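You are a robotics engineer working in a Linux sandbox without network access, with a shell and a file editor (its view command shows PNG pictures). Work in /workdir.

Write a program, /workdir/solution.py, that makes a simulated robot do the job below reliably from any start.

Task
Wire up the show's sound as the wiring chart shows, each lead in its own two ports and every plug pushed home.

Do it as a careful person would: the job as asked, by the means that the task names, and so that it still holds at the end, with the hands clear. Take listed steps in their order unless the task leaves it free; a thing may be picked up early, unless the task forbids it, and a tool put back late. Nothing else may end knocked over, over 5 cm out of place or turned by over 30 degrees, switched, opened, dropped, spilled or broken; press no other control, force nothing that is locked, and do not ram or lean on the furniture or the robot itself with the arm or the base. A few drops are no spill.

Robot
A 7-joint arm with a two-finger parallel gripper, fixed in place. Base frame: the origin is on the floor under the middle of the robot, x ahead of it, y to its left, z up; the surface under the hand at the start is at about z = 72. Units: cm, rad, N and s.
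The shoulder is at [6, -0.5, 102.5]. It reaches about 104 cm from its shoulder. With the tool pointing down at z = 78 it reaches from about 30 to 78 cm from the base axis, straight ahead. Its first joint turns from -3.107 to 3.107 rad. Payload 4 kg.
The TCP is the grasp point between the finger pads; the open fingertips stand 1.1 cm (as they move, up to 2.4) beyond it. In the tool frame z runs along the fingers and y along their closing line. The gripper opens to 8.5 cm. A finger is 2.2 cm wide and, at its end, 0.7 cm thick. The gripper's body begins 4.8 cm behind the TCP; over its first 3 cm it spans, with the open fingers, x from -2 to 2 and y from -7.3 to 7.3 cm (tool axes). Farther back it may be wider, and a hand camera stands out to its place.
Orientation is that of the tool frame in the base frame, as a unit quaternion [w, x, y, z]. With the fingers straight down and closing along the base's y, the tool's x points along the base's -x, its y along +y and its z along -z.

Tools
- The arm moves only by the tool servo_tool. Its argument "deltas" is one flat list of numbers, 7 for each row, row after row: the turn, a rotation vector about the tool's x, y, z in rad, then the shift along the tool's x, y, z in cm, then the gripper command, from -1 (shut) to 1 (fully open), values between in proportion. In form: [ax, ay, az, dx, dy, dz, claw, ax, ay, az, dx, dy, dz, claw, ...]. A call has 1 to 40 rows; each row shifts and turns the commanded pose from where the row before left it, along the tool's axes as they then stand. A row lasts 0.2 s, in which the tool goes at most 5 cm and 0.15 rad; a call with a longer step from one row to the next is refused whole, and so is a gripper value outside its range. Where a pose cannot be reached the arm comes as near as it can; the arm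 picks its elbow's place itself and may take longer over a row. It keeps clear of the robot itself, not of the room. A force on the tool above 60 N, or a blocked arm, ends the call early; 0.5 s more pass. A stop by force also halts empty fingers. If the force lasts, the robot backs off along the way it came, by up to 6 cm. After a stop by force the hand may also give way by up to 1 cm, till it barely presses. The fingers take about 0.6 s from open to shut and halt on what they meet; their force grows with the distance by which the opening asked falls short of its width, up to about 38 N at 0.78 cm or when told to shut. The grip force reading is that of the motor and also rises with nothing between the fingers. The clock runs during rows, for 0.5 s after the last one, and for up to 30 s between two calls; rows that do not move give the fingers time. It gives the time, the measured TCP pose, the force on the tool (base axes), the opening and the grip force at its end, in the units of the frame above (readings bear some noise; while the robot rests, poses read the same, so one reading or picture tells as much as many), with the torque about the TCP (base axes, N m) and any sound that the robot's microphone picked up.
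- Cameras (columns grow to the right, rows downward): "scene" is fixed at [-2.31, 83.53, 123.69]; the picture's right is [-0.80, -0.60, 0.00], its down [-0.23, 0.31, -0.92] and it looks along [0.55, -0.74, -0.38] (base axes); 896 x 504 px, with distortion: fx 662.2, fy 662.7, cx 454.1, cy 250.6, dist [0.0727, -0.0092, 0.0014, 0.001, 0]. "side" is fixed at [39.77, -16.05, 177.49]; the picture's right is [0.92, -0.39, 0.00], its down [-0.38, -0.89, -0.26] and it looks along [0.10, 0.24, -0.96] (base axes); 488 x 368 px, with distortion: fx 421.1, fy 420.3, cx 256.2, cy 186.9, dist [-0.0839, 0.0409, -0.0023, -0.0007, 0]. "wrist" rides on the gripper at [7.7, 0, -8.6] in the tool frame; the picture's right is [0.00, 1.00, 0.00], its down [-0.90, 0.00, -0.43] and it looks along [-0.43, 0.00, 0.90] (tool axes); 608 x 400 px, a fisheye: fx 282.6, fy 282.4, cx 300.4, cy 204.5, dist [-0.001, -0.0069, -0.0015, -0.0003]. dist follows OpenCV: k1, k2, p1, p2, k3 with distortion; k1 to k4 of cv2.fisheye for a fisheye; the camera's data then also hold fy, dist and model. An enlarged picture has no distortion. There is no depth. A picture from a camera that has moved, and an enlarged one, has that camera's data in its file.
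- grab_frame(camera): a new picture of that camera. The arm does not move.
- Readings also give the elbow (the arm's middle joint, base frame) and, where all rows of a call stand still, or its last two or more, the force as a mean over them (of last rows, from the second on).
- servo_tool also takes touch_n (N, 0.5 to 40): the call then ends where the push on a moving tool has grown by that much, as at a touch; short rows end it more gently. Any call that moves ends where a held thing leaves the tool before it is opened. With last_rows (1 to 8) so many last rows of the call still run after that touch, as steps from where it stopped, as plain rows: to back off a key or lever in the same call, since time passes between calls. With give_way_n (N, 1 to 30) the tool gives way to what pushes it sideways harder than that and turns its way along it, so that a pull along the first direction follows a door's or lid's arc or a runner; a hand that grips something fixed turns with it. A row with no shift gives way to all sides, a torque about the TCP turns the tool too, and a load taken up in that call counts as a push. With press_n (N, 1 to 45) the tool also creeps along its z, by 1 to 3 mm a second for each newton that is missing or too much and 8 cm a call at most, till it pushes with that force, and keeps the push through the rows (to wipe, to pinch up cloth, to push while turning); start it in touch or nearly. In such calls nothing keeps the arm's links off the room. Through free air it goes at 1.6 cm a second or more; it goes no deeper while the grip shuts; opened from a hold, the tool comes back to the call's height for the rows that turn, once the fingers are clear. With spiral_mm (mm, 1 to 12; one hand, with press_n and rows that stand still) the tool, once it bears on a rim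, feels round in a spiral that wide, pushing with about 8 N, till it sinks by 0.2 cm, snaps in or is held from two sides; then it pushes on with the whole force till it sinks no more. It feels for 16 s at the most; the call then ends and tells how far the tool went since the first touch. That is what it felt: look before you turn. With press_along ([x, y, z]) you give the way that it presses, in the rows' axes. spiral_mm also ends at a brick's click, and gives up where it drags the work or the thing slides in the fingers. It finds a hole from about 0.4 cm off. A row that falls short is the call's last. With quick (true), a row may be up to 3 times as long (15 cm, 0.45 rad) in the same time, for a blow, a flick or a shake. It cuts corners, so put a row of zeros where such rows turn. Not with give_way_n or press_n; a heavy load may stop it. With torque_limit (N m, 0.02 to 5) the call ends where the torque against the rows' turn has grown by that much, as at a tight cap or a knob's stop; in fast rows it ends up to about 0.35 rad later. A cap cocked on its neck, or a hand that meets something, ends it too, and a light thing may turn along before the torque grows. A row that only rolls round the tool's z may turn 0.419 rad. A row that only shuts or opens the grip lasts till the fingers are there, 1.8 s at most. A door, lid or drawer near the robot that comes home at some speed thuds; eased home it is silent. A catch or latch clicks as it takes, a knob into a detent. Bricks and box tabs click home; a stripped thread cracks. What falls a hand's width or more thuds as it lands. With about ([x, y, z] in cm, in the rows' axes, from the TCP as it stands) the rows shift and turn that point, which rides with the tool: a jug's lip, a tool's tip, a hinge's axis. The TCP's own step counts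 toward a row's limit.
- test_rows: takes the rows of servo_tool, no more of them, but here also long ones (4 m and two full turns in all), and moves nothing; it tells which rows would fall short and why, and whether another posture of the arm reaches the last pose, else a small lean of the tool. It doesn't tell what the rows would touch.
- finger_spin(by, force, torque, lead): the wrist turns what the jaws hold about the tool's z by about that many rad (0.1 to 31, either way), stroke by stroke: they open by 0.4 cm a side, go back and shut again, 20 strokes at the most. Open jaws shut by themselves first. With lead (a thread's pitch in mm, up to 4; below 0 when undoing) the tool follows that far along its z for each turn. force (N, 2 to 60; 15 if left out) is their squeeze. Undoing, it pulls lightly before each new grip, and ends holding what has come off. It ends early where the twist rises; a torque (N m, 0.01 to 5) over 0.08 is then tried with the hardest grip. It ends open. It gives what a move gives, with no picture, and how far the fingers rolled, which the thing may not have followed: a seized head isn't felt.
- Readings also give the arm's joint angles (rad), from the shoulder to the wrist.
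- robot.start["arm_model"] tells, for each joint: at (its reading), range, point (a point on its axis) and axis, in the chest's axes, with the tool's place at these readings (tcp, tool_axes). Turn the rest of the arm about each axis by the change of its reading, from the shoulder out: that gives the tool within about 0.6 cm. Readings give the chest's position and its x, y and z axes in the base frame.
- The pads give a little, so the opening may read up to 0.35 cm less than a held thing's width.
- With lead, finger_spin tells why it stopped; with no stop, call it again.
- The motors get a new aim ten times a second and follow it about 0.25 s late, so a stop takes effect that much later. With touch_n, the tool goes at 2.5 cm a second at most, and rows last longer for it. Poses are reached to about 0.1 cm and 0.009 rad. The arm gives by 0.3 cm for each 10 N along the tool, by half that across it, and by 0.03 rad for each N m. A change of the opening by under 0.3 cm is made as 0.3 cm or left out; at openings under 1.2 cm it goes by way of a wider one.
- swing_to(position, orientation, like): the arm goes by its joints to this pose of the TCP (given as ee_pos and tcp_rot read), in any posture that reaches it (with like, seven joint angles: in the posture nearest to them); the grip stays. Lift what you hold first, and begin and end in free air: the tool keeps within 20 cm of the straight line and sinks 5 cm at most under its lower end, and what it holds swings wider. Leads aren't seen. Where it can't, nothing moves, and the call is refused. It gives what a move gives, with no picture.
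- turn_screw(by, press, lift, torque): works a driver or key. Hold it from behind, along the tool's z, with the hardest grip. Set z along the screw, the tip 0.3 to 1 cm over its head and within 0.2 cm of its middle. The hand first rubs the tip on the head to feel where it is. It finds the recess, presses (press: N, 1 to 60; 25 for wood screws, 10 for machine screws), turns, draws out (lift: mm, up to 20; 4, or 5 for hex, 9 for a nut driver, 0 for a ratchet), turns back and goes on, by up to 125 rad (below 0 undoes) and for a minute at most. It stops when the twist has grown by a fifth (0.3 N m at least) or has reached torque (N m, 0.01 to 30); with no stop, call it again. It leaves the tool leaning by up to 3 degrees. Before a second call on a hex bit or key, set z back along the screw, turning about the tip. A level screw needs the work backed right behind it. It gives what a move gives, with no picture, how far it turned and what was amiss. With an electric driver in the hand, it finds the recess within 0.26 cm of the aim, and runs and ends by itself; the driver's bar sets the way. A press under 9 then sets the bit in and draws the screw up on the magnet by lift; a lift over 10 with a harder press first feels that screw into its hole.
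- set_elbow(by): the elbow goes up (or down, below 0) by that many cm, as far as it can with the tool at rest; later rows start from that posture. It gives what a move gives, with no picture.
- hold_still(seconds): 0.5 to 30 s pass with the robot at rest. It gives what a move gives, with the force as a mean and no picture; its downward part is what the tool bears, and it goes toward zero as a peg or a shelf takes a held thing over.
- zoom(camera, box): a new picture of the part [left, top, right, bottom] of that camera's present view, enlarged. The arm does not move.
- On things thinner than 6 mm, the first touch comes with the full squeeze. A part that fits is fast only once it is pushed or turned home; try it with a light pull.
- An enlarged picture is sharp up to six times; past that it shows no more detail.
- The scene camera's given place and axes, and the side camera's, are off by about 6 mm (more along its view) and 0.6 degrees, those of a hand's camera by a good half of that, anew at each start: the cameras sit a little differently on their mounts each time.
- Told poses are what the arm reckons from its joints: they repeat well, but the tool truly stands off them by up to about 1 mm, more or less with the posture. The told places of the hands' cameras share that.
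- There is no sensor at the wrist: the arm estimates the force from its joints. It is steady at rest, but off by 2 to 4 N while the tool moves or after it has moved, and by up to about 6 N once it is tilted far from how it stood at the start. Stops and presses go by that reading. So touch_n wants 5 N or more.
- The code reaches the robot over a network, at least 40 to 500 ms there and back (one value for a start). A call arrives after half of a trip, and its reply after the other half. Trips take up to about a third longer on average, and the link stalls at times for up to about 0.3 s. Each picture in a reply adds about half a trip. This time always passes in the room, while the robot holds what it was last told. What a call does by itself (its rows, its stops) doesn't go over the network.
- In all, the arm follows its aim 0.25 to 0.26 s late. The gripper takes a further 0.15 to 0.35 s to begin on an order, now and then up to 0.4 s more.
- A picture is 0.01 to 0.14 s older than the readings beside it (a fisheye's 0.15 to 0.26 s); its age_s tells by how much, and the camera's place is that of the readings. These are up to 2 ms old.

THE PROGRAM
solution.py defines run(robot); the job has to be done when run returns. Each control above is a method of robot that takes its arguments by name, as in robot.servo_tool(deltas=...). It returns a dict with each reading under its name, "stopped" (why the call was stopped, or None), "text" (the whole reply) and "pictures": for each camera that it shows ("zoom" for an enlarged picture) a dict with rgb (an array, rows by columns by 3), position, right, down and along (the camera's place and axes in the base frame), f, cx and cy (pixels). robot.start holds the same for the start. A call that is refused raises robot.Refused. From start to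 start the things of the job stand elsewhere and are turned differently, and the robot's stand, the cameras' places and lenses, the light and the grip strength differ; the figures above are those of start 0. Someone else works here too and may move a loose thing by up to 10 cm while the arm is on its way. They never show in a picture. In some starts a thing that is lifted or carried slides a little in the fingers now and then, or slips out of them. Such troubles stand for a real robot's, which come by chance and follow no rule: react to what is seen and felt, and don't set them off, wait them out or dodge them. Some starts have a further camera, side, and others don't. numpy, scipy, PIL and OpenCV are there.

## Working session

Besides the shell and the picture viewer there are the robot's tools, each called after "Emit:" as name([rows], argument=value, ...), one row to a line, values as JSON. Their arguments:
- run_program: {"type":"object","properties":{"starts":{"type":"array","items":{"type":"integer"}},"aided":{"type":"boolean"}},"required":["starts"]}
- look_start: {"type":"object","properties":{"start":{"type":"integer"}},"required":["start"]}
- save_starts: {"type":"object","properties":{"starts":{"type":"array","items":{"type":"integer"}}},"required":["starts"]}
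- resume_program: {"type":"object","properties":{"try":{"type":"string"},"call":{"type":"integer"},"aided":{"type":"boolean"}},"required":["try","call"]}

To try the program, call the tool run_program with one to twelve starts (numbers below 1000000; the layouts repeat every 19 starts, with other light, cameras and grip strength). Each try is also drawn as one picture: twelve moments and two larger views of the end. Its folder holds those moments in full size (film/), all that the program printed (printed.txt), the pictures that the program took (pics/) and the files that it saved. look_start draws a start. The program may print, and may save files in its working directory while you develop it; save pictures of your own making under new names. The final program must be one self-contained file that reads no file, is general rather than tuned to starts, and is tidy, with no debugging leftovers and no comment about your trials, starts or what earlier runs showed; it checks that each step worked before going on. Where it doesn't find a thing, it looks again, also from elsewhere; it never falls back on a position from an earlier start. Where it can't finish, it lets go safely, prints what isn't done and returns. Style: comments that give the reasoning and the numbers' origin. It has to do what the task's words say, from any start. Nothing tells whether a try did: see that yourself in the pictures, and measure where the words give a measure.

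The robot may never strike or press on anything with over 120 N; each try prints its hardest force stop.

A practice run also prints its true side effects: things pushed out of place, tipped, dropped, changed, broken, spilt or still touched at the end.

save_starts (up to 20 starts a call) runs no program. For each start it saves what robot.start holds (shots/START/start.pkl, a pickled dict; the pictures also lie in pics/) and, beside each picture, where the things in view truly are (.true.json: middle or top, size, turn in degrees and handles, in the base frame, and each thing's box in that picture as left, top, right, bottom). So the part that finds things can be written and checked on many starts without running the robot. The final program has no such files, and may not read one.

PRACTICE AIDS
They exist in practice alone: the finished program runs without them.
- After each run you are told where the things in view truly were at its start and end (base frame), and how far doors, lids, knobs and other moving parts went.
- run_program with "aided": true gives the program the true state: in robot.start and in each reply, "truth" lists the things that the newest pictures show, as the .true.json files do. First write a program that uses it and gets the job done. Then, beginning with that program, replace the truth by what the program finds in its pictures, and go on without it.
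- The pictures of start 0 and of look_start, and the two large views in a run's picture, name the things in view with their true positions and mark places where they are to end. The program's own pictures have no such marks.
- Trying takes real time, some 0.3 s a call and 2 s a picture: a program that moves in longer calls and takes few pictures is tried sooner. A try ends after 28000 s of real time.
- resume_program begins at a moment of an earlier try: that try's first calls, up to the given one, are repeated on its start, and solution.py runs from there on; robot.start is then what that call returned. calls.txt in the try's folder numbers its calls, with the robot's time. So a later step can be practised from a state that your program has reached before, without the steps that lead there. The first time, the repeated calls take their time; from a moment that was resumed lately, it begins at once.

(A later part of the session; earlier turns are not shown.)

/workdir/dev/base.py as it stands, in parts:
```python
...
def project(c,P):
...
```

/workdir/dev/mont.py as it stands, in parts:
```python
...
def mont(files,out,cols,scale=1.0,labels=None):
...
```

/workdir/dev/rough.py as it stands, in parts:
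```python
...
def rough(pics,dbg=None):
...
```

```bash
cd /workdir; cat dev/rough.py; cat dev/rect.py; cat dev/show.py; cat dev/pr.sh; cat dev/mont.py; cat solution.py | tail -60
```

```text
import sys;sys.path.insert(0,'dev')
from base import *
from mont import mont
import json
def sample(c,P):
    m=project(c,P).astype(np.float32);d=P-c['position'];z=d@c['along']/np.linalg.norm(d,axis=-1)
    h,w=c['rgb'].shape[:2]
    ok=(z>0.55)&(m[...,0]>0)&(m[...,0]<w-1)&(m[...,1]>0)&(m[...,1]<h-1)
    return cv2.remap(c['rgb'],m[...,0],m[...,1],cv2.INTER_LINEAR).astype(np.float32),ok
def rough(pics,dbg=None):
    g=np.arange(-100,100,0.5);X,Y=np.meshgrid(g+20,g,indexing='ij')
    def plane(z):return np.stack([X,Y,np.full_like(X,z)],-1)
    D=[];OK=[];Ls=[]
    for c in pics:
        im,ok=sample(c,plane(76));v=np.log(im.mean(2)+8)
        D.append(v);OK.append(ok)
        im,ok=sample(c,plane(72.3));im+=10
        ch=im/im.mean(2,keepdims=True)
        med=np.dstack([cv2.medianBlur(np.clip(ch[...,k]*80,0,255).astype(np.uint8),11) for k in range(3)])/80.
        Ls.append(cv2.dilate(((np.linalg.norm(ch-med,axis=2)>0.25)&ok).astype(np.uint8),np.ones((3,3))))
    lead=(np.sum(Ls,0)>=2).astype(np.float32)
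    best=[]
    for yaw in np.radians(np.arange(-180,180,2)):
        M=cv2.getRotationMatrix2D((200,200),-np.degrees(yaw),1)
        W=lambda a:cv2.warpAffine(a.astype(np.float32),M,(400,400))
        box=lambda a,d,w,off:np.roll(cv2.blur(a,(2*w,2*d)),-2*off,0)
        S=0
        for v,ok in zip(D,OK):
            vo,o=W(v*ok),W(ok)
            n1,n2=box(o,6,78,3),box(o,10,78,-9)
            S=S+np.minimum(n1,n2)*np.clip(box(vo,10,78,-9)/(n2+1e-3)-box(vo,6,78,3)/(n1+1e-3),-1,0.9)
        l=W(lead);S=np.maximum(S,0)*np.maximum(box(l,24,76,-13),0)
        i,j=np.unravel_index(S.argmax(),S.shape);u=cv2.invertAffineTransform(M)@[j,i,1]
        best.append((float(S[i,j]),u[1]/2-80,u[0]/2-100,yaw))
    b=max(best);other=max(k for k in best if abs(np.angle(np.exp(1j*(k[3]-b[3]))))>0.4)
    if dbg is not None:
        im=np.clip(np.max([np.where(o,np.exp(v),0) for v,o in zip(D,OK)],0)*1.3,0,255).astype(np.uint8)
        im=cv2.cvtColor(im,cv2.COLOR_GRAY2BGR);im[lead>0]=(0,0,255)
        o=np.array(b[1:3]);s=np.array([-np.sin(b[3]),np.cos(b[3])]);px=lambda p:(int((p[1]+100)*2),int((p[0]+80)*2))
        cv2.line(im,px(o-39*s),px(o+39*s),(0,255,0));dbg.append(im)
    return b,other
if __name__=='__main__':
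    dbg=[];out={}
    for i in range(19):
        s=pickle.load(open(f'shots/{i}/start.pkl','rb'))
        b,o=rough([s['pictures'][k] for k in('scene','wrist')],dbg);out[i]=b[1:]
        f=np.array([np.cos(b[3]),np.sin(b[3])]);sv=np.array([-f[1],f[0]])
        T=json.load(open(f'shots/{i}/pics/000_scene.true.json'))['things']
        print(i,np.round(b[:3],2),round(np.degrees(b[3])),round(o[0],2),[(t['name'][0],int(round((t['centre'][:2]-np.array(b[1:3]))@f))) for t in T if 'plug' in t['name']])
    mont(dbg,'dev/m1.png',5);pickle.dump(out,open('dev/rough.pkl','wb'))
import sys;sys.path.insert(0,'dev')
from base import *
from mont import mont
def fix(c,l,rot=np.radians([-0.236,-0.302,0.239]),t=[0.103,-0.1,0.144]):
    p,R=pose_of(l);W=R@Rot.from_rotvec(rot).as_matrix()@R.T;c=dict(c)
    for k in('right','down','along'):c[k]=W@c[k]
    c['position']=c['position']+R@np.array(t);return c
def rect(c,o,a,b,ra,rb,s,step=2):
    u,v=np.meshgrid(np.arange(ra[0],ra[1],np.sign(ra[1]-ra[0])/s),np.arange(rb[0],rb[1],np.sign(rb[1]-rb[0])/s))
    m=project(c,np.array(o)+u[...,None]*np.array(a)+v[...,None]*np.array(b)).astype(np.float32)
    im=cv2.remap(c['rgb'][...,::-1],m[...,0],m[...,1],cv2.INTER_LINEAR);im=(255*(im/255.)**0.7).astype(np.uint8)
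    if step:
      for g in np.arange(np.ceil(min(ra)/step)*step,max(ra),step):x=int(abs(g-ra[0])*s);cv2.line(im,(x,0),(x,8),(0,255,0));cv2.putText(im,'%g'%g,(x-6,20),0,.35,(0,255,0))
      for g in np.arange(np.ceil(min(rb)/step)*step,max(rb),step):
        y=int(abs(g-rb[0])*s);cv2.putText(im,'%g'%g,(2,y+3),0,.35,(0,255,0))
        for h in np.arange(np.ceil(min(ra)/step)*step,max(ra),step):cv2.circle(im,(int(abs(h-ra[0])*s),y),1,(0,255,0),-1)
    return im
if __name__=='__main__':
    L=pickle.load(open('runs/005_start0/log.pkl','rb'));C=[]
    for n,k,r in L:
        if 'ee_pos' in r:last=r
        if n=='zoom':C.append(fix(r['pictures']['zoom'],last))
    sc=pickle.load(open('shots/0/start.pkl','rb'))['pictures']
    ims=[rect(C[0],[63.4,0,0],[0,1,0],[0,0,1],(52,12),(88,70),18),rect(C[3],[63.4,0,0],[0,1,0],[0,0,1],(30,-10),(88,70),18),rect(C[14],[63.4,0,0],[0,1,0],[0,0,1],(5,-35),(88,70),18),
      rect(C[12],[0,0,80],[0,1,0],[1,0,0],(58,18),(78,60),18),rect(C[13],[0,0,80],[0,1,0],[1,0,0],(30,-10),(78,60),18),rect(C[14],[0,0,84],[0,1,0],[1,0,0],(5,-35),(78,60),18),
      rect(C[12],[0,0,72],[0,1,0],[1,0,0],(66,-14),(70,28),9),rect(C[13],[0,0,72.6],[0,1,0],[1,0,0],(24,-6),(64,50),24,1),rect(C[0],[67.9,0,0],[0,1,0],[0,0,1],(52,12),(88,70),18)]
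    mont(ims,'dev/m1.png',3)
import sys,glob;sys.path.insert(0,'dev')
from mont import mont
d=sys.argv[1];f=sorted(glob.glob(d+'/pics/*zoom.png'))
a=int(sys.argv[2]) if len(sys.argv)>2 else 0;b=int(sys.argv[3]) if len(sys.argv)>3 else 999
f=[g for g in f if a<=int(g.split('/')[-1].split('_')[0])<=b]
cols=int(sys.argv[4]) if len(sys.argv)>4 else 4
mont(f,'dev/m1.png',cols,float(sys.argv[5]) if len(sys.argv)>5 else 0.7,[g.split('/')[-1][:-9] for g in f])
d=${1:-$(ls -d runs/* | tail -1)}; sed -e 's/| grip_force: [^|]*//' -e "s/'press_along': \[[^]]*\]//" -e "s/'box': \[[^]]*\]//" -e 's/tcp_rot/q/;s/wrist_force/F/;s/joint angles/j/;s/ee_pos/p/' $d/printed.txt | cut -c1-${2:-420}
import cv2,numpy as np,sys
def mont(files,out,cols,scale=1.0,labels=None):
    ims=[]
    for i,f in enumerate(files):
        im=cv2.imread(f) if isinstance(f,str) else f.copy()
        if scale!=1: im=cv2.resize(im,None,fx=scale,fy=scale,interpolation=cv2.INTER_AREA if scale<1 else cv2.INTER_CUBIC)
        cv2.putText(im,str(labels[i]) if labels else (f[-28:] if isinstance(f,str) else str(i)),(5,18),0,0.55,(0,255,255),1,cv2.LINE_AA)
        ims.append(im)
    h=max(i.shape[0] for i in ims);w=max(i.shape[1] for i in ims)
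    rows=(len(ims)+cols-1)//cols
    M=np.zeros((rows*h,cols*w,3),np.uint8)
    for k,im in enumerate(ims):
        M[(k//cols)*h:(k//cols)*h+im.shape[0],(k%cols)*w:(k%cols)*w+im.shape[1]]=im
    cv2.imwrite(out,M)
if __name__=='__main__':
    mont(sys.argv[4:],sys.argv[1],int(sys.argv[2]),float(sys.argv[3]))
    c=dict(st['pictures'][name])
    if name=='wrist':
        p0,R0=pose_of(st);p,R=pose_of(x.r);M=R@R0.T
        c['position']=p+M@(c['position']-p0)
        for k in('right','down','along'):c[k]=M@c[k]
    return c
def zoom_at(x,name,P,half):
    u,v=project(cam_now(x,name),P)
    return x.call('zoom',camera=name,box=[float(u-half),float(v-half),float(u+half),float(v+half)])
def quat(R):
    x,y,z,w=Rot.from_matrix(R).as_quat();return [float(w),float(x),float(y),float(z)]
class Kin:
    def __init__(s,start):
        m=start['arm_model'];A=np.array(start['chest axes']).T;o=np.array(start['chest position'])
        s.at=np.array(m['at']);s.rng=np.array(m['range']);s.pt=np.array(m['point'])@A.T+o;s.ax=np.array(m['axis'])@A.T
        s.ax/=np.linalg.norm(s.ax,axis=1)[:,None]
        s.p0,s.R0=pose_of(start)
    def fk(s,q):
        R=np.eye(3);t=np.zeros(3);P=[];A=[]
        Ms=Rot.from_rotvec(s.ax*(q-s.at)[:,None]).as_matrix()
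        for i in range(7):
            P.append(R@s.pt[i]+t);A.append(R@s.ax[i])
            t=t+R@(s.pt[i]-Ms[i]@s.pt[i]);R=R@Ms[i]
        return R@s.p0+t,R@s.R0,np.array(P),np.array(A)
    def ik(s,p,R,q0,margin=0.1):
        q=np.array(q0,float)
        for it in range(80):
            p1,R1,P,A=s.fk(q)
            e=np.r_[(p-p1)/30,Rot.from_matrix(R@R1.T).as_rotvec()]
            if np.linalg.norm(e)<1e-3 and it>15:break
            J=np.vstack([np.cross(A,p1-P).T/30,A.T])
            Ji=J.T@np.linalg.inv(J@J.T+0.003*np.eye(6))
            g=np.zeros(7);g[2]=-0.3*q[2]*(it<12)
            dq=Ji@e+g-Ji@(J@g);q=np.clip(q+dq*min(1,0.4/np.abs(dq).max()),s.rng[:,0]+margin,s.rng[:,1]-margin)
        return q,np.linalg.norm(e)
    def seed(s,p):
        return np.array([np.arctan2(p[1],p[0]-6),0.5,0,1.6,0,0.9,0])
def run(robot):
    x=X(robot);x.claw=2.0/4.25-1
    def tcp(tip,R):return np.array(tip)-2.39*R[:,2]
    t=np.radians(15);R=tool_R(0,t,True)
    c=[58.9,-28.5]
    x.go(tcp([56,c[1],84],R),R)
    x.go(tcp([*c,75],R),R,step=2)
    zoom_at(x,'wrist',[*c,72],70)
    x.go(tcp([*c,72.32],R),R,step=0.9)
    x.grip(-1)
    zoom_at(x,'wrist',[*c,72],70)
    x.go(tcp([c[0]-1,c[1],76],R),R,step=2)
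    R=tool_R(-0.4,t,True);x.go(tcp([50,-28,76],R),R,step=2.5)
    R=tool_R(-0.8,t,True);x.go(tcp([40,-23,75],R),R,step=2.5)
    x.go(tcp([40,-23,72.8],R),R,step=2)
    x.grip(2/4.25-1)
    x.go(tcp([40,-23,80],R),R)
    R=tool_R(0,np.radians(10),True);x.claw=1
    x.go([43.5,-10,97],R)
    x.call('zoom',camera='wrist',box=[150,2,450,240])
    x.call('test_rows',deltas=[0,0,1.5,10,0,10,1, 0,0,2.5,0,0,0,1, 0,0,0,60,0,0,1])
    x.call('test_rows',deltas=[0,0,0.5,10,0,10,1])
    x.save()
```

View /workdir/start0/pics/000_scene.png

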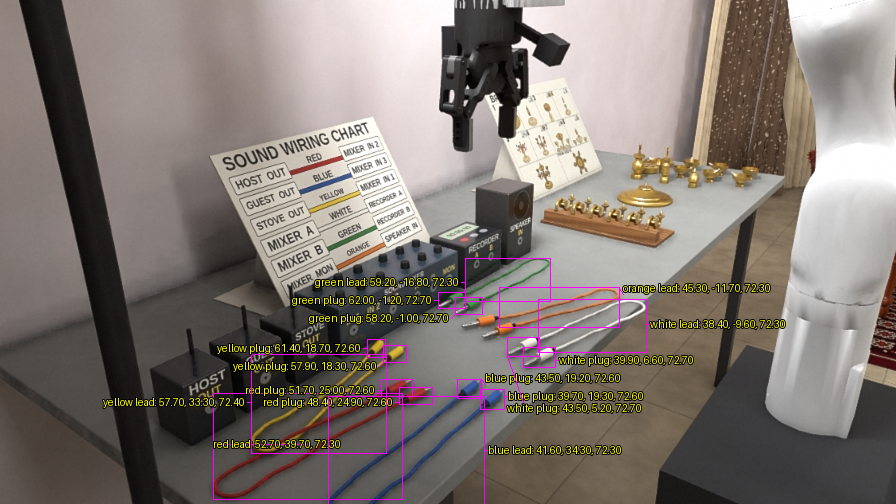

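View /workdir/start0/pics/000_wrist.png

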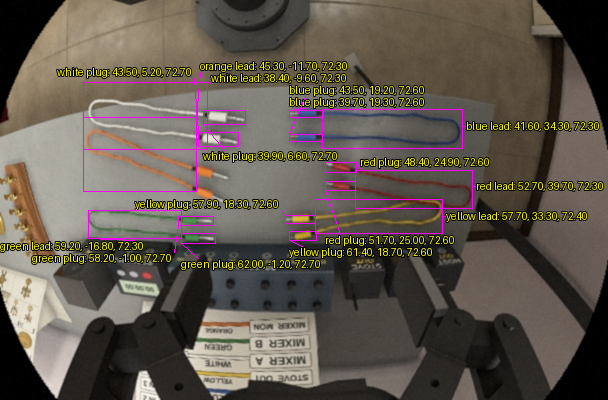

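```bash
cd /workdir; cat > dev/lay.py <<'E'
import sys;sys.path.insert(0,'dev')
from base import *
from mont import mont
import json
R=pickle.load(open('dev/rough.pkl','rb'))
ims=[]
for i in range(19):
    s=pickle.load(open(f'shots/{i}/start.pkl','rb'));c=s['pictures']['wrist']
    x,y,yaw=R[i];f=np.array([np.cos(yaw),np.sin(yaw),0]);l=np.array([-f[1],f[0],0])
    u,v=np.meshgrid(np.arange(55,-55,-1/5.5),np.arange(12,-32,-1/5.5))
    P=np.array([x,y,72.3])+u[...,None]*l+v[...,None]*f
    m=project(c,P).astype(np.float32);im=cv2.remap(c['rgb'][...,::-1],m[...,0],m[...,1],cv2.INTER_CUBIC)
    ims.append(im);print(i,round(x),round(y),round(np.degrees(yaw)),list(s['pictures']),s['ee_pos'])
mont(ims,'dev/m1.png',3)
E
python3 dev/lay.py
```

```text
0 61 10 2 ['scene', 'wrist', 'side'] [42.09, 18.48, 107.66]
1 51 42 -2 ['scene', 'wrist', 'side'] [24.38, 38.96, 104.33]
2 40 -50 -90 ['scene', 'wrist', 'side'] [51.64, -16.85, 102.77]
3 40 -43 -96 ['scene', 'wrist', 'side'] [18.63, -39.69, 105.22]
4 35 -42 -86 ['scene', 'wrist', 'side'] [6.66, -45.49, 105.05]
5 52 34 44 ['scene', 'wrist', 'side'] [45.72, 4.9, 106.85]
6 48 -41 -92 ['scene', 'wrist', 'side'] [44.77, -30.93, 105.57]
7 44 -42 -90 ['scene', 'wrist', 'side'] [19.28, -37.25, 108.53]
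8 50 36 0 ['scene', 'wrist', 'side'] [12.41, 35.48, 110.09]
9 61 16 0 ['scene', 'wrist', 'side'] [46.04, 1.15, 104.49]
10 37 -40 -90 ['scene', 'wrist', 'side'] [35.07, -29.64, 109.62]
11 47 29 28 ['scene', 'wrist', 'side'] [25.62, 41.85, 101.69]
12 36 -48 -94 ['scene', 'wrist', 'side'] [6.84, -43.52, 107.22]
13 56 28 0 ['scene', 'wrist', 'side'] [26.46, 37.62, 104.06]
14 46 40 0 ['scene', 'wrist', 'side'] [6.86, 36.96, 107.84]
15 50 23 0 ['scene', 'wrist', 'side'] [28.25, 39.8, 102.4]
16 63 -12 -44 ['scene', 'wrist', 'side'] [51.53, -15.94, 104.33]
17 60 11 -2 ['scene', 'wrist', 'side'] [31.98, 33.05, 104.33]
18 52 -43 -96 ['scene', 'wrist', 'side'] [45.23, -6.44, 109.63]
```

View /workdir/dev/m1.png

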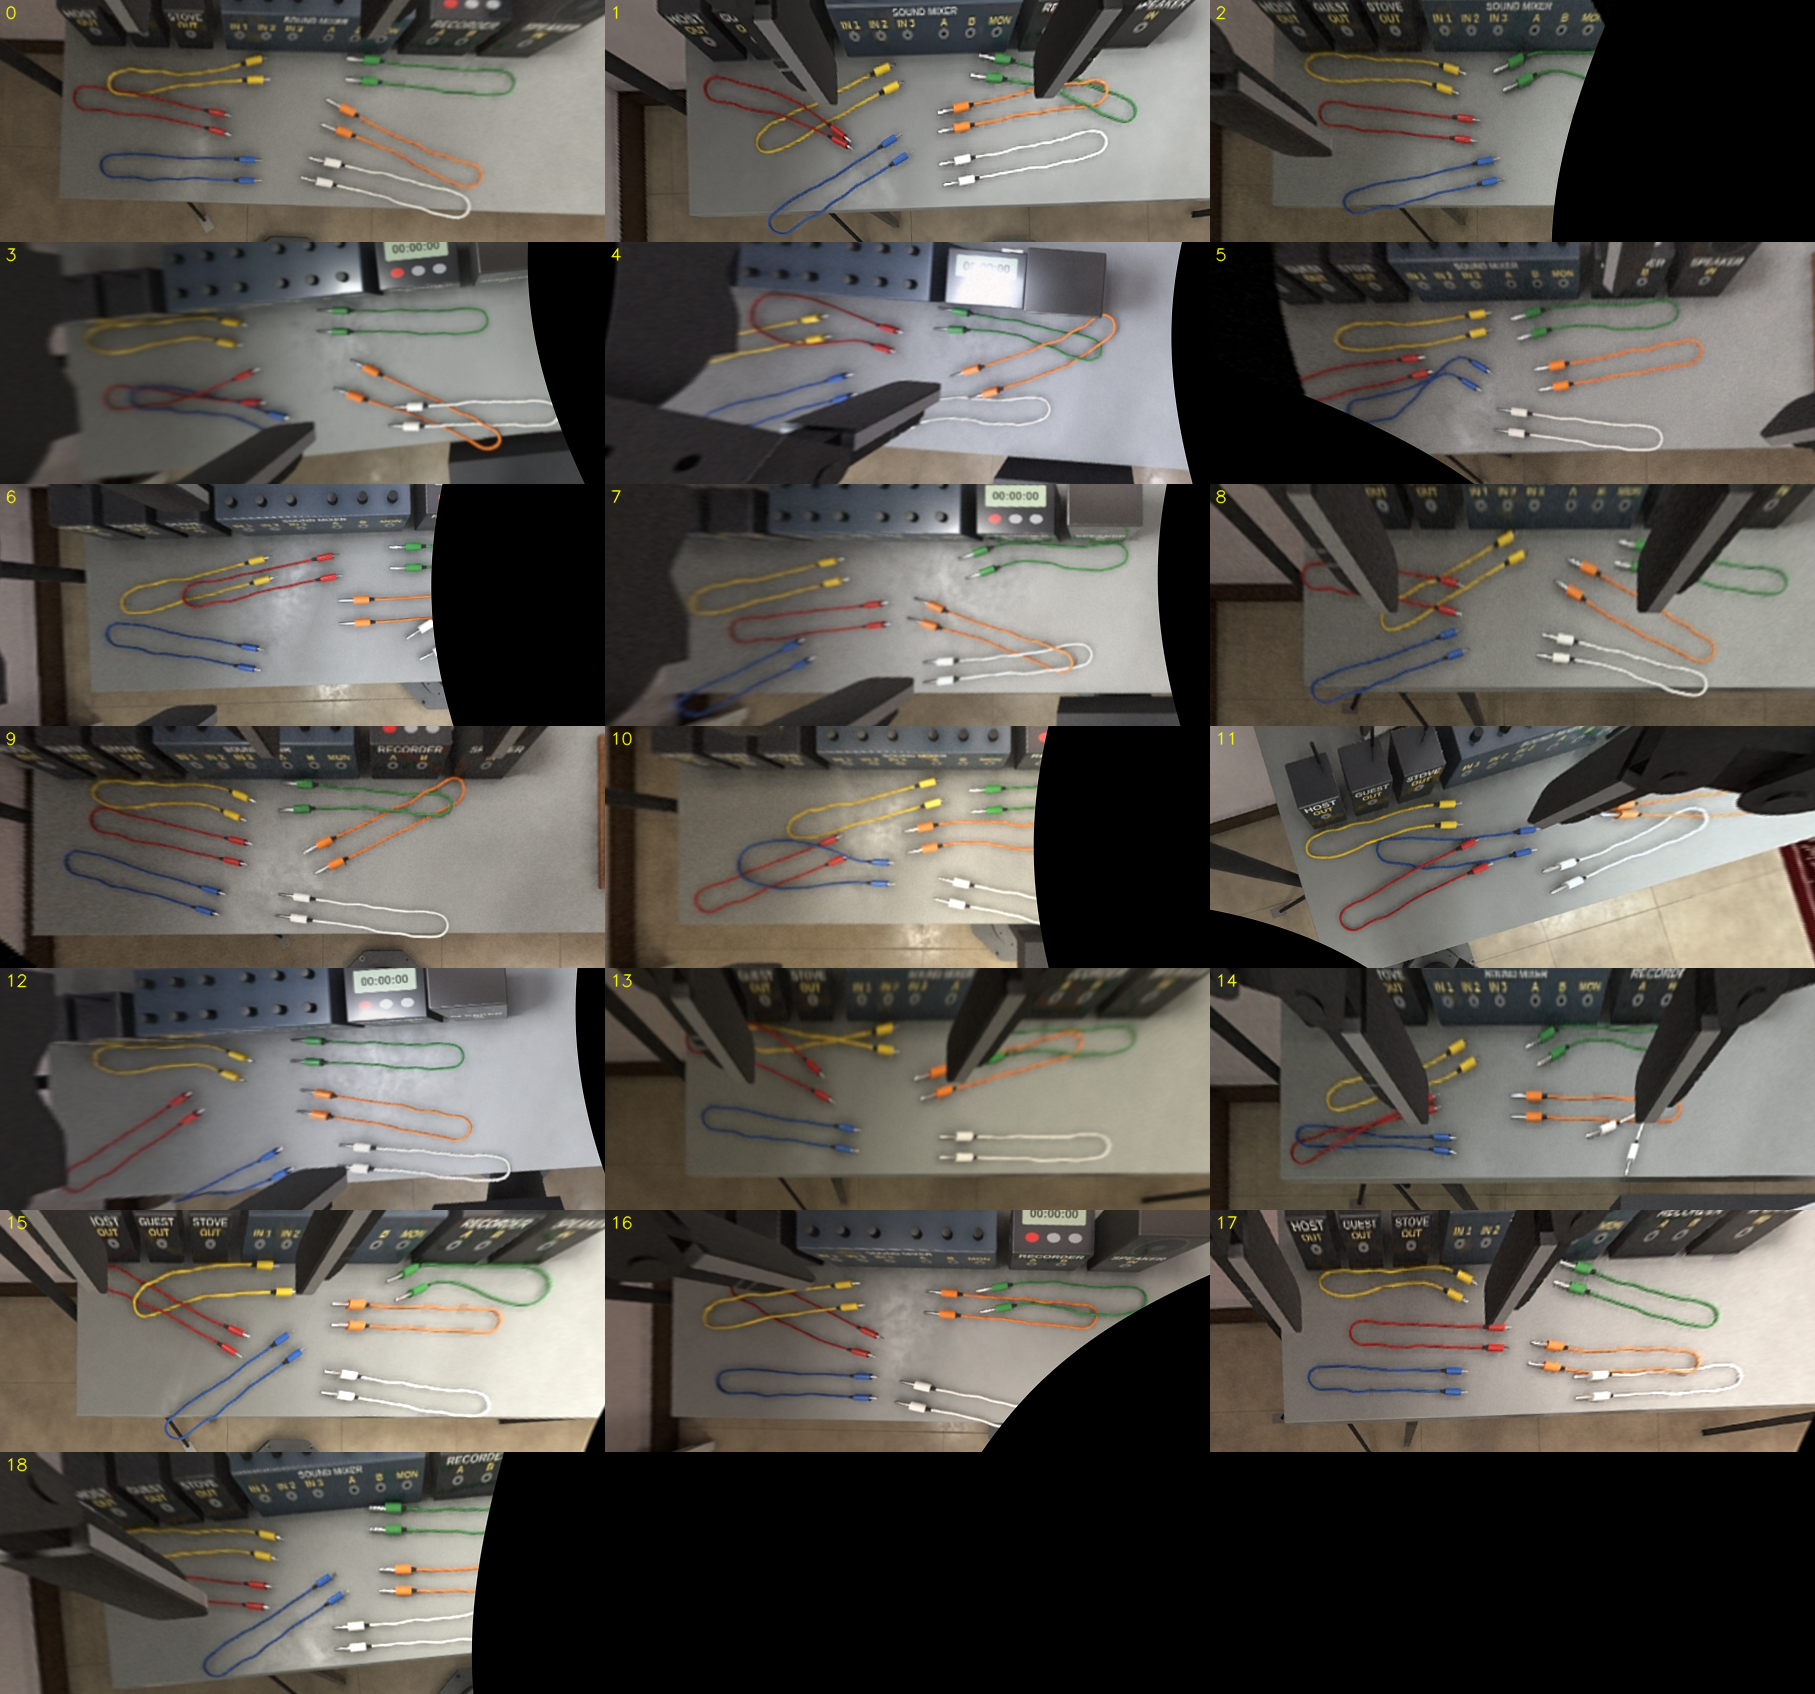

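```bash
cd /workdir; ls runs/010_start0 runs/010_start0/pics runs/009_start0/pics; bash dev/pr.sh runs/010_start0 230 | head -60; grep -n "def run" -A40 runs/010_start0/solution.py 2>/dev/null
```

```text
runs/009_start0/pics:
065_zoom.json
065_zoom.png
070_zoom.json
070_zoom.png

runs/010_start0:
calls.txt
film
film.png
log.pkl
pics
printed.txt
solution.py

runs/010_start0/pics:
008_zoom.json
008_zoom.png
010_zoom.json
010_zoom.png
014_zoom.json
014_zoom.png
021_zoom.json
021_zoom.png
024_zoom.json
024_zoom.png
027_zoom.json
027_zoom.png
--- 1 servo_tool 1.7s {} [] | clock: 13.2 | p: [55.36, -2.27, 86.33] | q: [-0.002, 0.991, 0.0, 0.131] | F: [0.5, -1.3, -1.6] | moment: [-0.06, 0.08, 0.07] | opening: 3.75 | j: [-0.105, 0.503, -0.063, 1.899, 0.028, 0.48, 0.031]
   err [-0.02 -0.07  0.03] [0.004  0.0011 0.0005]
--- 2 servo_tool 1.7s {} [] | clock: 15.3 | p: [61.48, -2.16, 77.36] | q: [0.002, 0.991, 0.001, 0.132] | F: [0.8, -2.9, -1.9] | moment: [0.26, 0.06, 0.06] | opening: 3.75 | j: [-0.068, 0.766, -0.033, 1.756, 0.04, 0.356, 0.012]
   err [0.1  0.04 0.06] [-0.0037  0.003  -0.0025]
--- 3 servo_tool 1.7s {} [] | clock: 16.8 | p: [61.33, -2.25, 75.42] | q: [0.002, 0.991, 0.001, 0.132] | F: [0.0, -1.3, -1.4] | moment: [0.09, -0.17, 0.03] | opening: 3.75 | j: [-0.07, 0.803, -0.031, 1.766, 0.042, 0.305, 0.014]
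   err [-0.05 -0.05 -0.01] [-0.0037  0.003  -0.0025]
--- 4 zoom 1.4s {'camera': 'scene', } ['zoom'] | 6.33 times; it has an f, cx and cy of its own
--- 5 servo_tool 2.7s {} [] | clock: 18.7 | p: [61.33, -2.24, 75.48] | q: [-0.003, 0.991, 0.0, 0.131] | F: [1.5, -0.4, 1.0] | mean force: [0.87, -0.41, -0.06] | moment: [0.05, 0.08, -0.15] | opening: 2.81 | j: [-0.08, 0.803, -0.04
--- 6 zoom 1.6s {'camera': 'scene', } ['zoom'] | 6.33 times; it has an f, cx and cy of its own
--- 7 servo_tool 3.2s {} [] | clock: 20.5 | p: [60.33, -2.16, 76.74] | q: [0.004, 0.991, 0.001, 0.131] | F: [1.5, 0.0, -1.6] | moment: [-0.12, 0.34, -0.08] | opening: 2.81 | j: [-0.061, 0.764, -0.026, 1.796, 0.044, 0.321, 0.007]
   err [-0.05  0.04 -0.06] [-0.0077  0.0011 -0.003 ]
--- 8 servo_tool 5.4s {} [] | clock: 22.1 | p: [53.44, -2.2, 76.82] | q: [0.001, 0.991, -0.005, 0.131] | F: [0.5, -0.3, 0.0] | moment: [0.01, -0.04, -0.11] | opening: 2.81 | j: [-0.079, 0.677, -0.03, 2.032, 0.042, 0.171, 0.009]
   err [0.06 0.   0.02] [-0.0033  0.0011  0.0097]
--- 9 zoom 1.7s {'camera': 'scene', } ['zoom'] | 6.34 times; it has an f, cx and cy of its own
--- 10 servo_tool 3.3s {} [] | clock: 24.0 | p: [53.46, -2.18, 76.77] | q: [0.001, 0.992, -0.004, 0.13] | F: [0.5, -0.7, -0.1] | mean force: [0.54, -0.54, -0.18] | moment: [0.07, -0.05, -0.1] | opening: 3.73 | j: [-0.079, 0.679, -
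--- 11 servo_tool 1.3s {} [] | clock: 25.4 | p: [53.35, -2.2, 86.39] | q: [0.0, 0.992, 0.0, 0.129] | F: [1.4, -1.4, -1.0] | moment: [0.0, 0.17, -0.09] | opening: 3.73 | j: [-0.103, 0.468, -0.061, 1.96, 0.033, 0.456, 0.024]
   err [-0.03  0.    0.09] [ 0.     -0.0032  0.    ]
--- 12 servo_tool 2.3s {} [] | clock: 28.2 | p: [55.36, 18.68, 86.29] | q: [-0.015, 0.984, 0.123, 0.129] | F: [0.7, -0.2, -0.7] | moment: [-0.11, 0.01, -0.12] | opening: 3.73 | j: [0.354, 0.562, -0.038, 1.78, 0.11, 0.545, -0.222]
   err [-0.04 -0.07 -0.01] [-0.0025 -0.0014  0.001 ]
--- 13 servo_tool 2.3s {} [] | clock: 30.2 | p: [60.85, 18.72, 77.37] | q: [-0.017, 0.983, 0.128, 0.131] | F: [0.3, -1.1, -1.3] | moment: [0.02, 0.05, -0.03] | opening: 3.73 | j: [0.314, 0.801, -0.038, 1.665, 0.119, 0.414, -0.182]
   err [ 0.1  -0.03  0.07] [ 0.0022  0.0032 -0.0087]
--- 14 servo_tool 2.1s {} [] | clock: 31.7 | p: [60.68, 18.86, 75.21] | q: [-0.016, 0.984, 0.123, 0.13] | F: [0.4, -1.7, 0.1] | moment: [0.29, 0.13, -0.03] | opening: 3.73 | j: [0.328, 0.841, -0.024, 1.672, 0.117, 0.368, -0.197]
   err [-0.07  0.11 -0.07] [-0.0008  0.0008  0.0012]
--- 15 zoom 1.4s {'camera': 'scene', } ['zoom'] | 6.35 times; it has an f, cx and cy of its own
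--- 16 servo_tool 3.8s {} [] | clock: 33.9 | p: [60.76, 18.87, 75.48] | q: [-0.016, 0.983, 0.123, 0.132] | F: [0.5, -0.4, 3.3] | mean force: [0.32, -1.1, 2.04] | moment: [-0.11, 0.04, -0.19] | opening: 0.0 | j: [0.328, 0.836, -0.0
--- 17 zoom 1.9s {'camera': 'scene', } ['zoom'] | 6.35 times; it has an f, cx and cy of its own
--- 18 servo_tool 3.0s {} [] | clock: 36.4 | p: [59.7, 18.81, 76.58] | q: [-0.02, 0.984, 0.123, 0.127] | F: [1.6, -0.8, -0.7] | moment: [0.03, 0.15, -0.13] | opening: 0.0 | j: [0.321, 0.803, -0.035, 1.698, 0.112, 0.384, -0.194]
   err [-0.05  0.06 -0.22] [ 0.0078 -0.0041  0.0023]
--- 19 servo_tool 1.7s {} [] | clock: 38.0 | p: [52.72, 18.71, 76.89] | q: [-0.016, 0.984, 0.123, 0.129] | F: [2.2, -0.2, -0.5] | moment: [-0.05, 0.3, -0.19] | opening: 0.0 | j: [0.417, 0.709, 0.021, 1.936, 0.112, 0.239, -0.26]
   err [-0.03 -0.04  0.09] [-0.0006 -0.0011  0.0012]
--- 20 zoom 1.7s {'camera': 'scene', } ['zoom'] | 6.36 times; it has an f, cx and cy of its own
--- 21 servo_tool 1.7s {} [] | clock: 40.1 | p: [52.71, 18.68, 76.78] | q: [-0.016, 0.984, 0.123, 0.129] | F: [1.4, -0.8, -1.5] | mean force: [1.25, -0.78, -1.38] | moment: [0.06, 0.11, -0.01] | opening: 3.68 | j: [0.415, 0.71, 0.
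--- 22 servo_tool 2.1s {} [] | clock: 42.3 | p: [52.81, 18.85, 86.28] | q: [-0.016, 0.984, 0.123, 0.129] | F: [-0.4, -2.2, -2.0] | moment: [0.16, -0.24, -0.04] | opening: 3.68 | j: [0.396, 0.522, -0.012, 1.861, 0.096, 0.504, -0.23
   err [ 0.06  0.1  -0.02] [-0.0006 -0.0011  0.0012]
90:def run(robot):
91-    x=X(robot);x.claw=2.6/4.25-1
92-    t=np.radians(15);R=tool_R(0,t,True)
93-    def tcp(tip,R):return np.array(tip)-2.38*R[:,2]
94-    x.claw=3.7/4.25-1
95-    for name,c,yaw,h in (('green',[62.0,-2.2],0,1.13),('yellow',[61.35,18.9],0.25,0.98)):
96-        R=tool_R(yaw,t,True)
97-        x.go(tcp([56,c[1],84],R),R)
98-        x.go(tcp([*c,75],R),R,step=2)
99-        x.go(tcp([*c,72+h],R),R,step=0.7)
100-        zoom_at(x,'scene',[*c,73],40)
101-        x.grip(-1)
102-        zoom_at(x,'scene',[*c,73],40)
103-        x.go(tcp([c[0]-1,c[1],74.5],R),R,step=1)
104-        x.go(tcp([c[0]-8,c[1],74.5],R),R,step=2)
105-        zoom_at(x,'scene',[c[0]-8,c[1],74],40)
106-        x.grip(3.7/4.25-1)
107-        x.go(tcp([c[0]-8,c[1],84],R),R)
108-    x.save()
```

```bash
cd /workdir; python3 dev/show.py runs/010_start0 0 999 4 0.7; python3 -c "
import pickle
s=pickle.load(open('shots/0/start.pkl','rb'))
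print(s.keys());print(s['text']);print(s['arm_model'])
for k,c in s['pictures'].items():print(k,{a:b for a,b in c.items() if a!='rgb'})
"
```

```text
dict_keys(['stopped', 'text', 'clock', 'ee_pos', 'tcp_rot', 'wrist_force', 'moment', 'opening', 'grip_force', 'joint angles', 'elbow', 'chest position', 'chest axes', 'pictures', 'arm_model'])
clock: 0.0
ee_pos: [42.09, 18.48, 107.66]
tcp_rot: [0.0, 0.0, 1.0, 0.0]
wrist_force: [0.0, 0.0, 0.0]
moment: [0.0, 0.0, 0.0]
opening: 8.51
grip_force: 0.1
joint angles: [0.044, 0.276, -0.571, 1.484, 0.15, 1.426, 2.522]
elbow: [17.2, -0.2, 143.1]
chest position: [-0.01, 0.01, 102.49]
chest axes: [[1.0, -0.0004, 0.0], [0.0004, 1.0, 0.0], [0.0, 0.0, 1.0]]
{'at': [0.04433, 0.27646, -0.5716, 1.48353, 0.14975, 1.42541, 2.52165], 'range': [[-3.05433, 3.05433], [-2.19911, 2.19911], [-3.05433, 3.05433], [0.03491, 2.53073], [-3.05433, 3.05433], [-2.04204, 2.04204], [-3.05433, 3.05433]], 'point': [[6.0, 0.0, -12.84], [6.02, -0.54, 0.0], [11.79, -0.92, 20.24], [17.17, -0.14, 40.57], [33.59, 12.36, 37.65], [42.11, 18.47, 36.12], [42.1, 18.48, 19.37]], 'axis': [[0.0, 0.0, 1.0], [-0.0443, 0.999, 0.0], [-0.2726, -0.0121, -0.9621], [-0.5571, 0.8172, 0.1476], [-0.8052, -0.5751, 0.1448], [-0.5812, 0.8138, 0.0], [-0.0001, 0.0, 1.0]], 'slides': [False, False, False, False, False, False, False], 'tcp': [42.11, 18.48, 5.17], 'tool_axes': [[-1.0, -0.0002, -0.0001], [-0.0002, 1.0, 0.0], [0.0001, 0.0, -1.0]]}
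scene {'position': array([ -2.31,  83.53, 123.69]), 'right': array([-0.8014, -0.5981,  0.    ]), 'down': array([-0.228 ,  0.3055, -0.9245]), 'along': array([ 0.553 , -0.7409, -0.3812]), 'f': 662.2, 'cx': 454.1, 'cy': 250.6, 'fy': 662.7, 'dist': array([ 0.0727, -0.0092,  0.0014,  0.001 ,  0.    ]), 'model': 'radial', 'age_s': 0.023}
wrist {'position': array([ 34.39,  18.54, 116.26]), 'right': array([-2.e-04,  1.e+00, -5.e-04]), 'down': array([9.033e-01, 4.000e-04, 4.290e-01]), 'along': array([ 4.290e-01, -4.000e-04, -9.033e-01]), 'f': 282.6, 'cx': 300.4, 'cy': 204.5, 'fy': 282.4, 'dist': array([-0.001 , -0.0069, -0.0015, -0.0003]), 'model': 'fisheye', 'age_s': 0.162}
side {'position': array([ 39.77, -16.05, 177.49]), 'right': array([ 0.9192, -0.3938,  0.    ]), 'down': array([-0.38  , -0.887 , -0.2624]), 'along': array([ 0.1034,  0.2412, -0.965 ]), 'f': 421.1, 'cx': 256.2, 'cy': 186.9, 'fy': 420.3, 'dist': array([-0.0839,  0.0409, -0.0023, -0.0007,  0.    ]), 'model': 'radial', 'age_s': 0.02}
```

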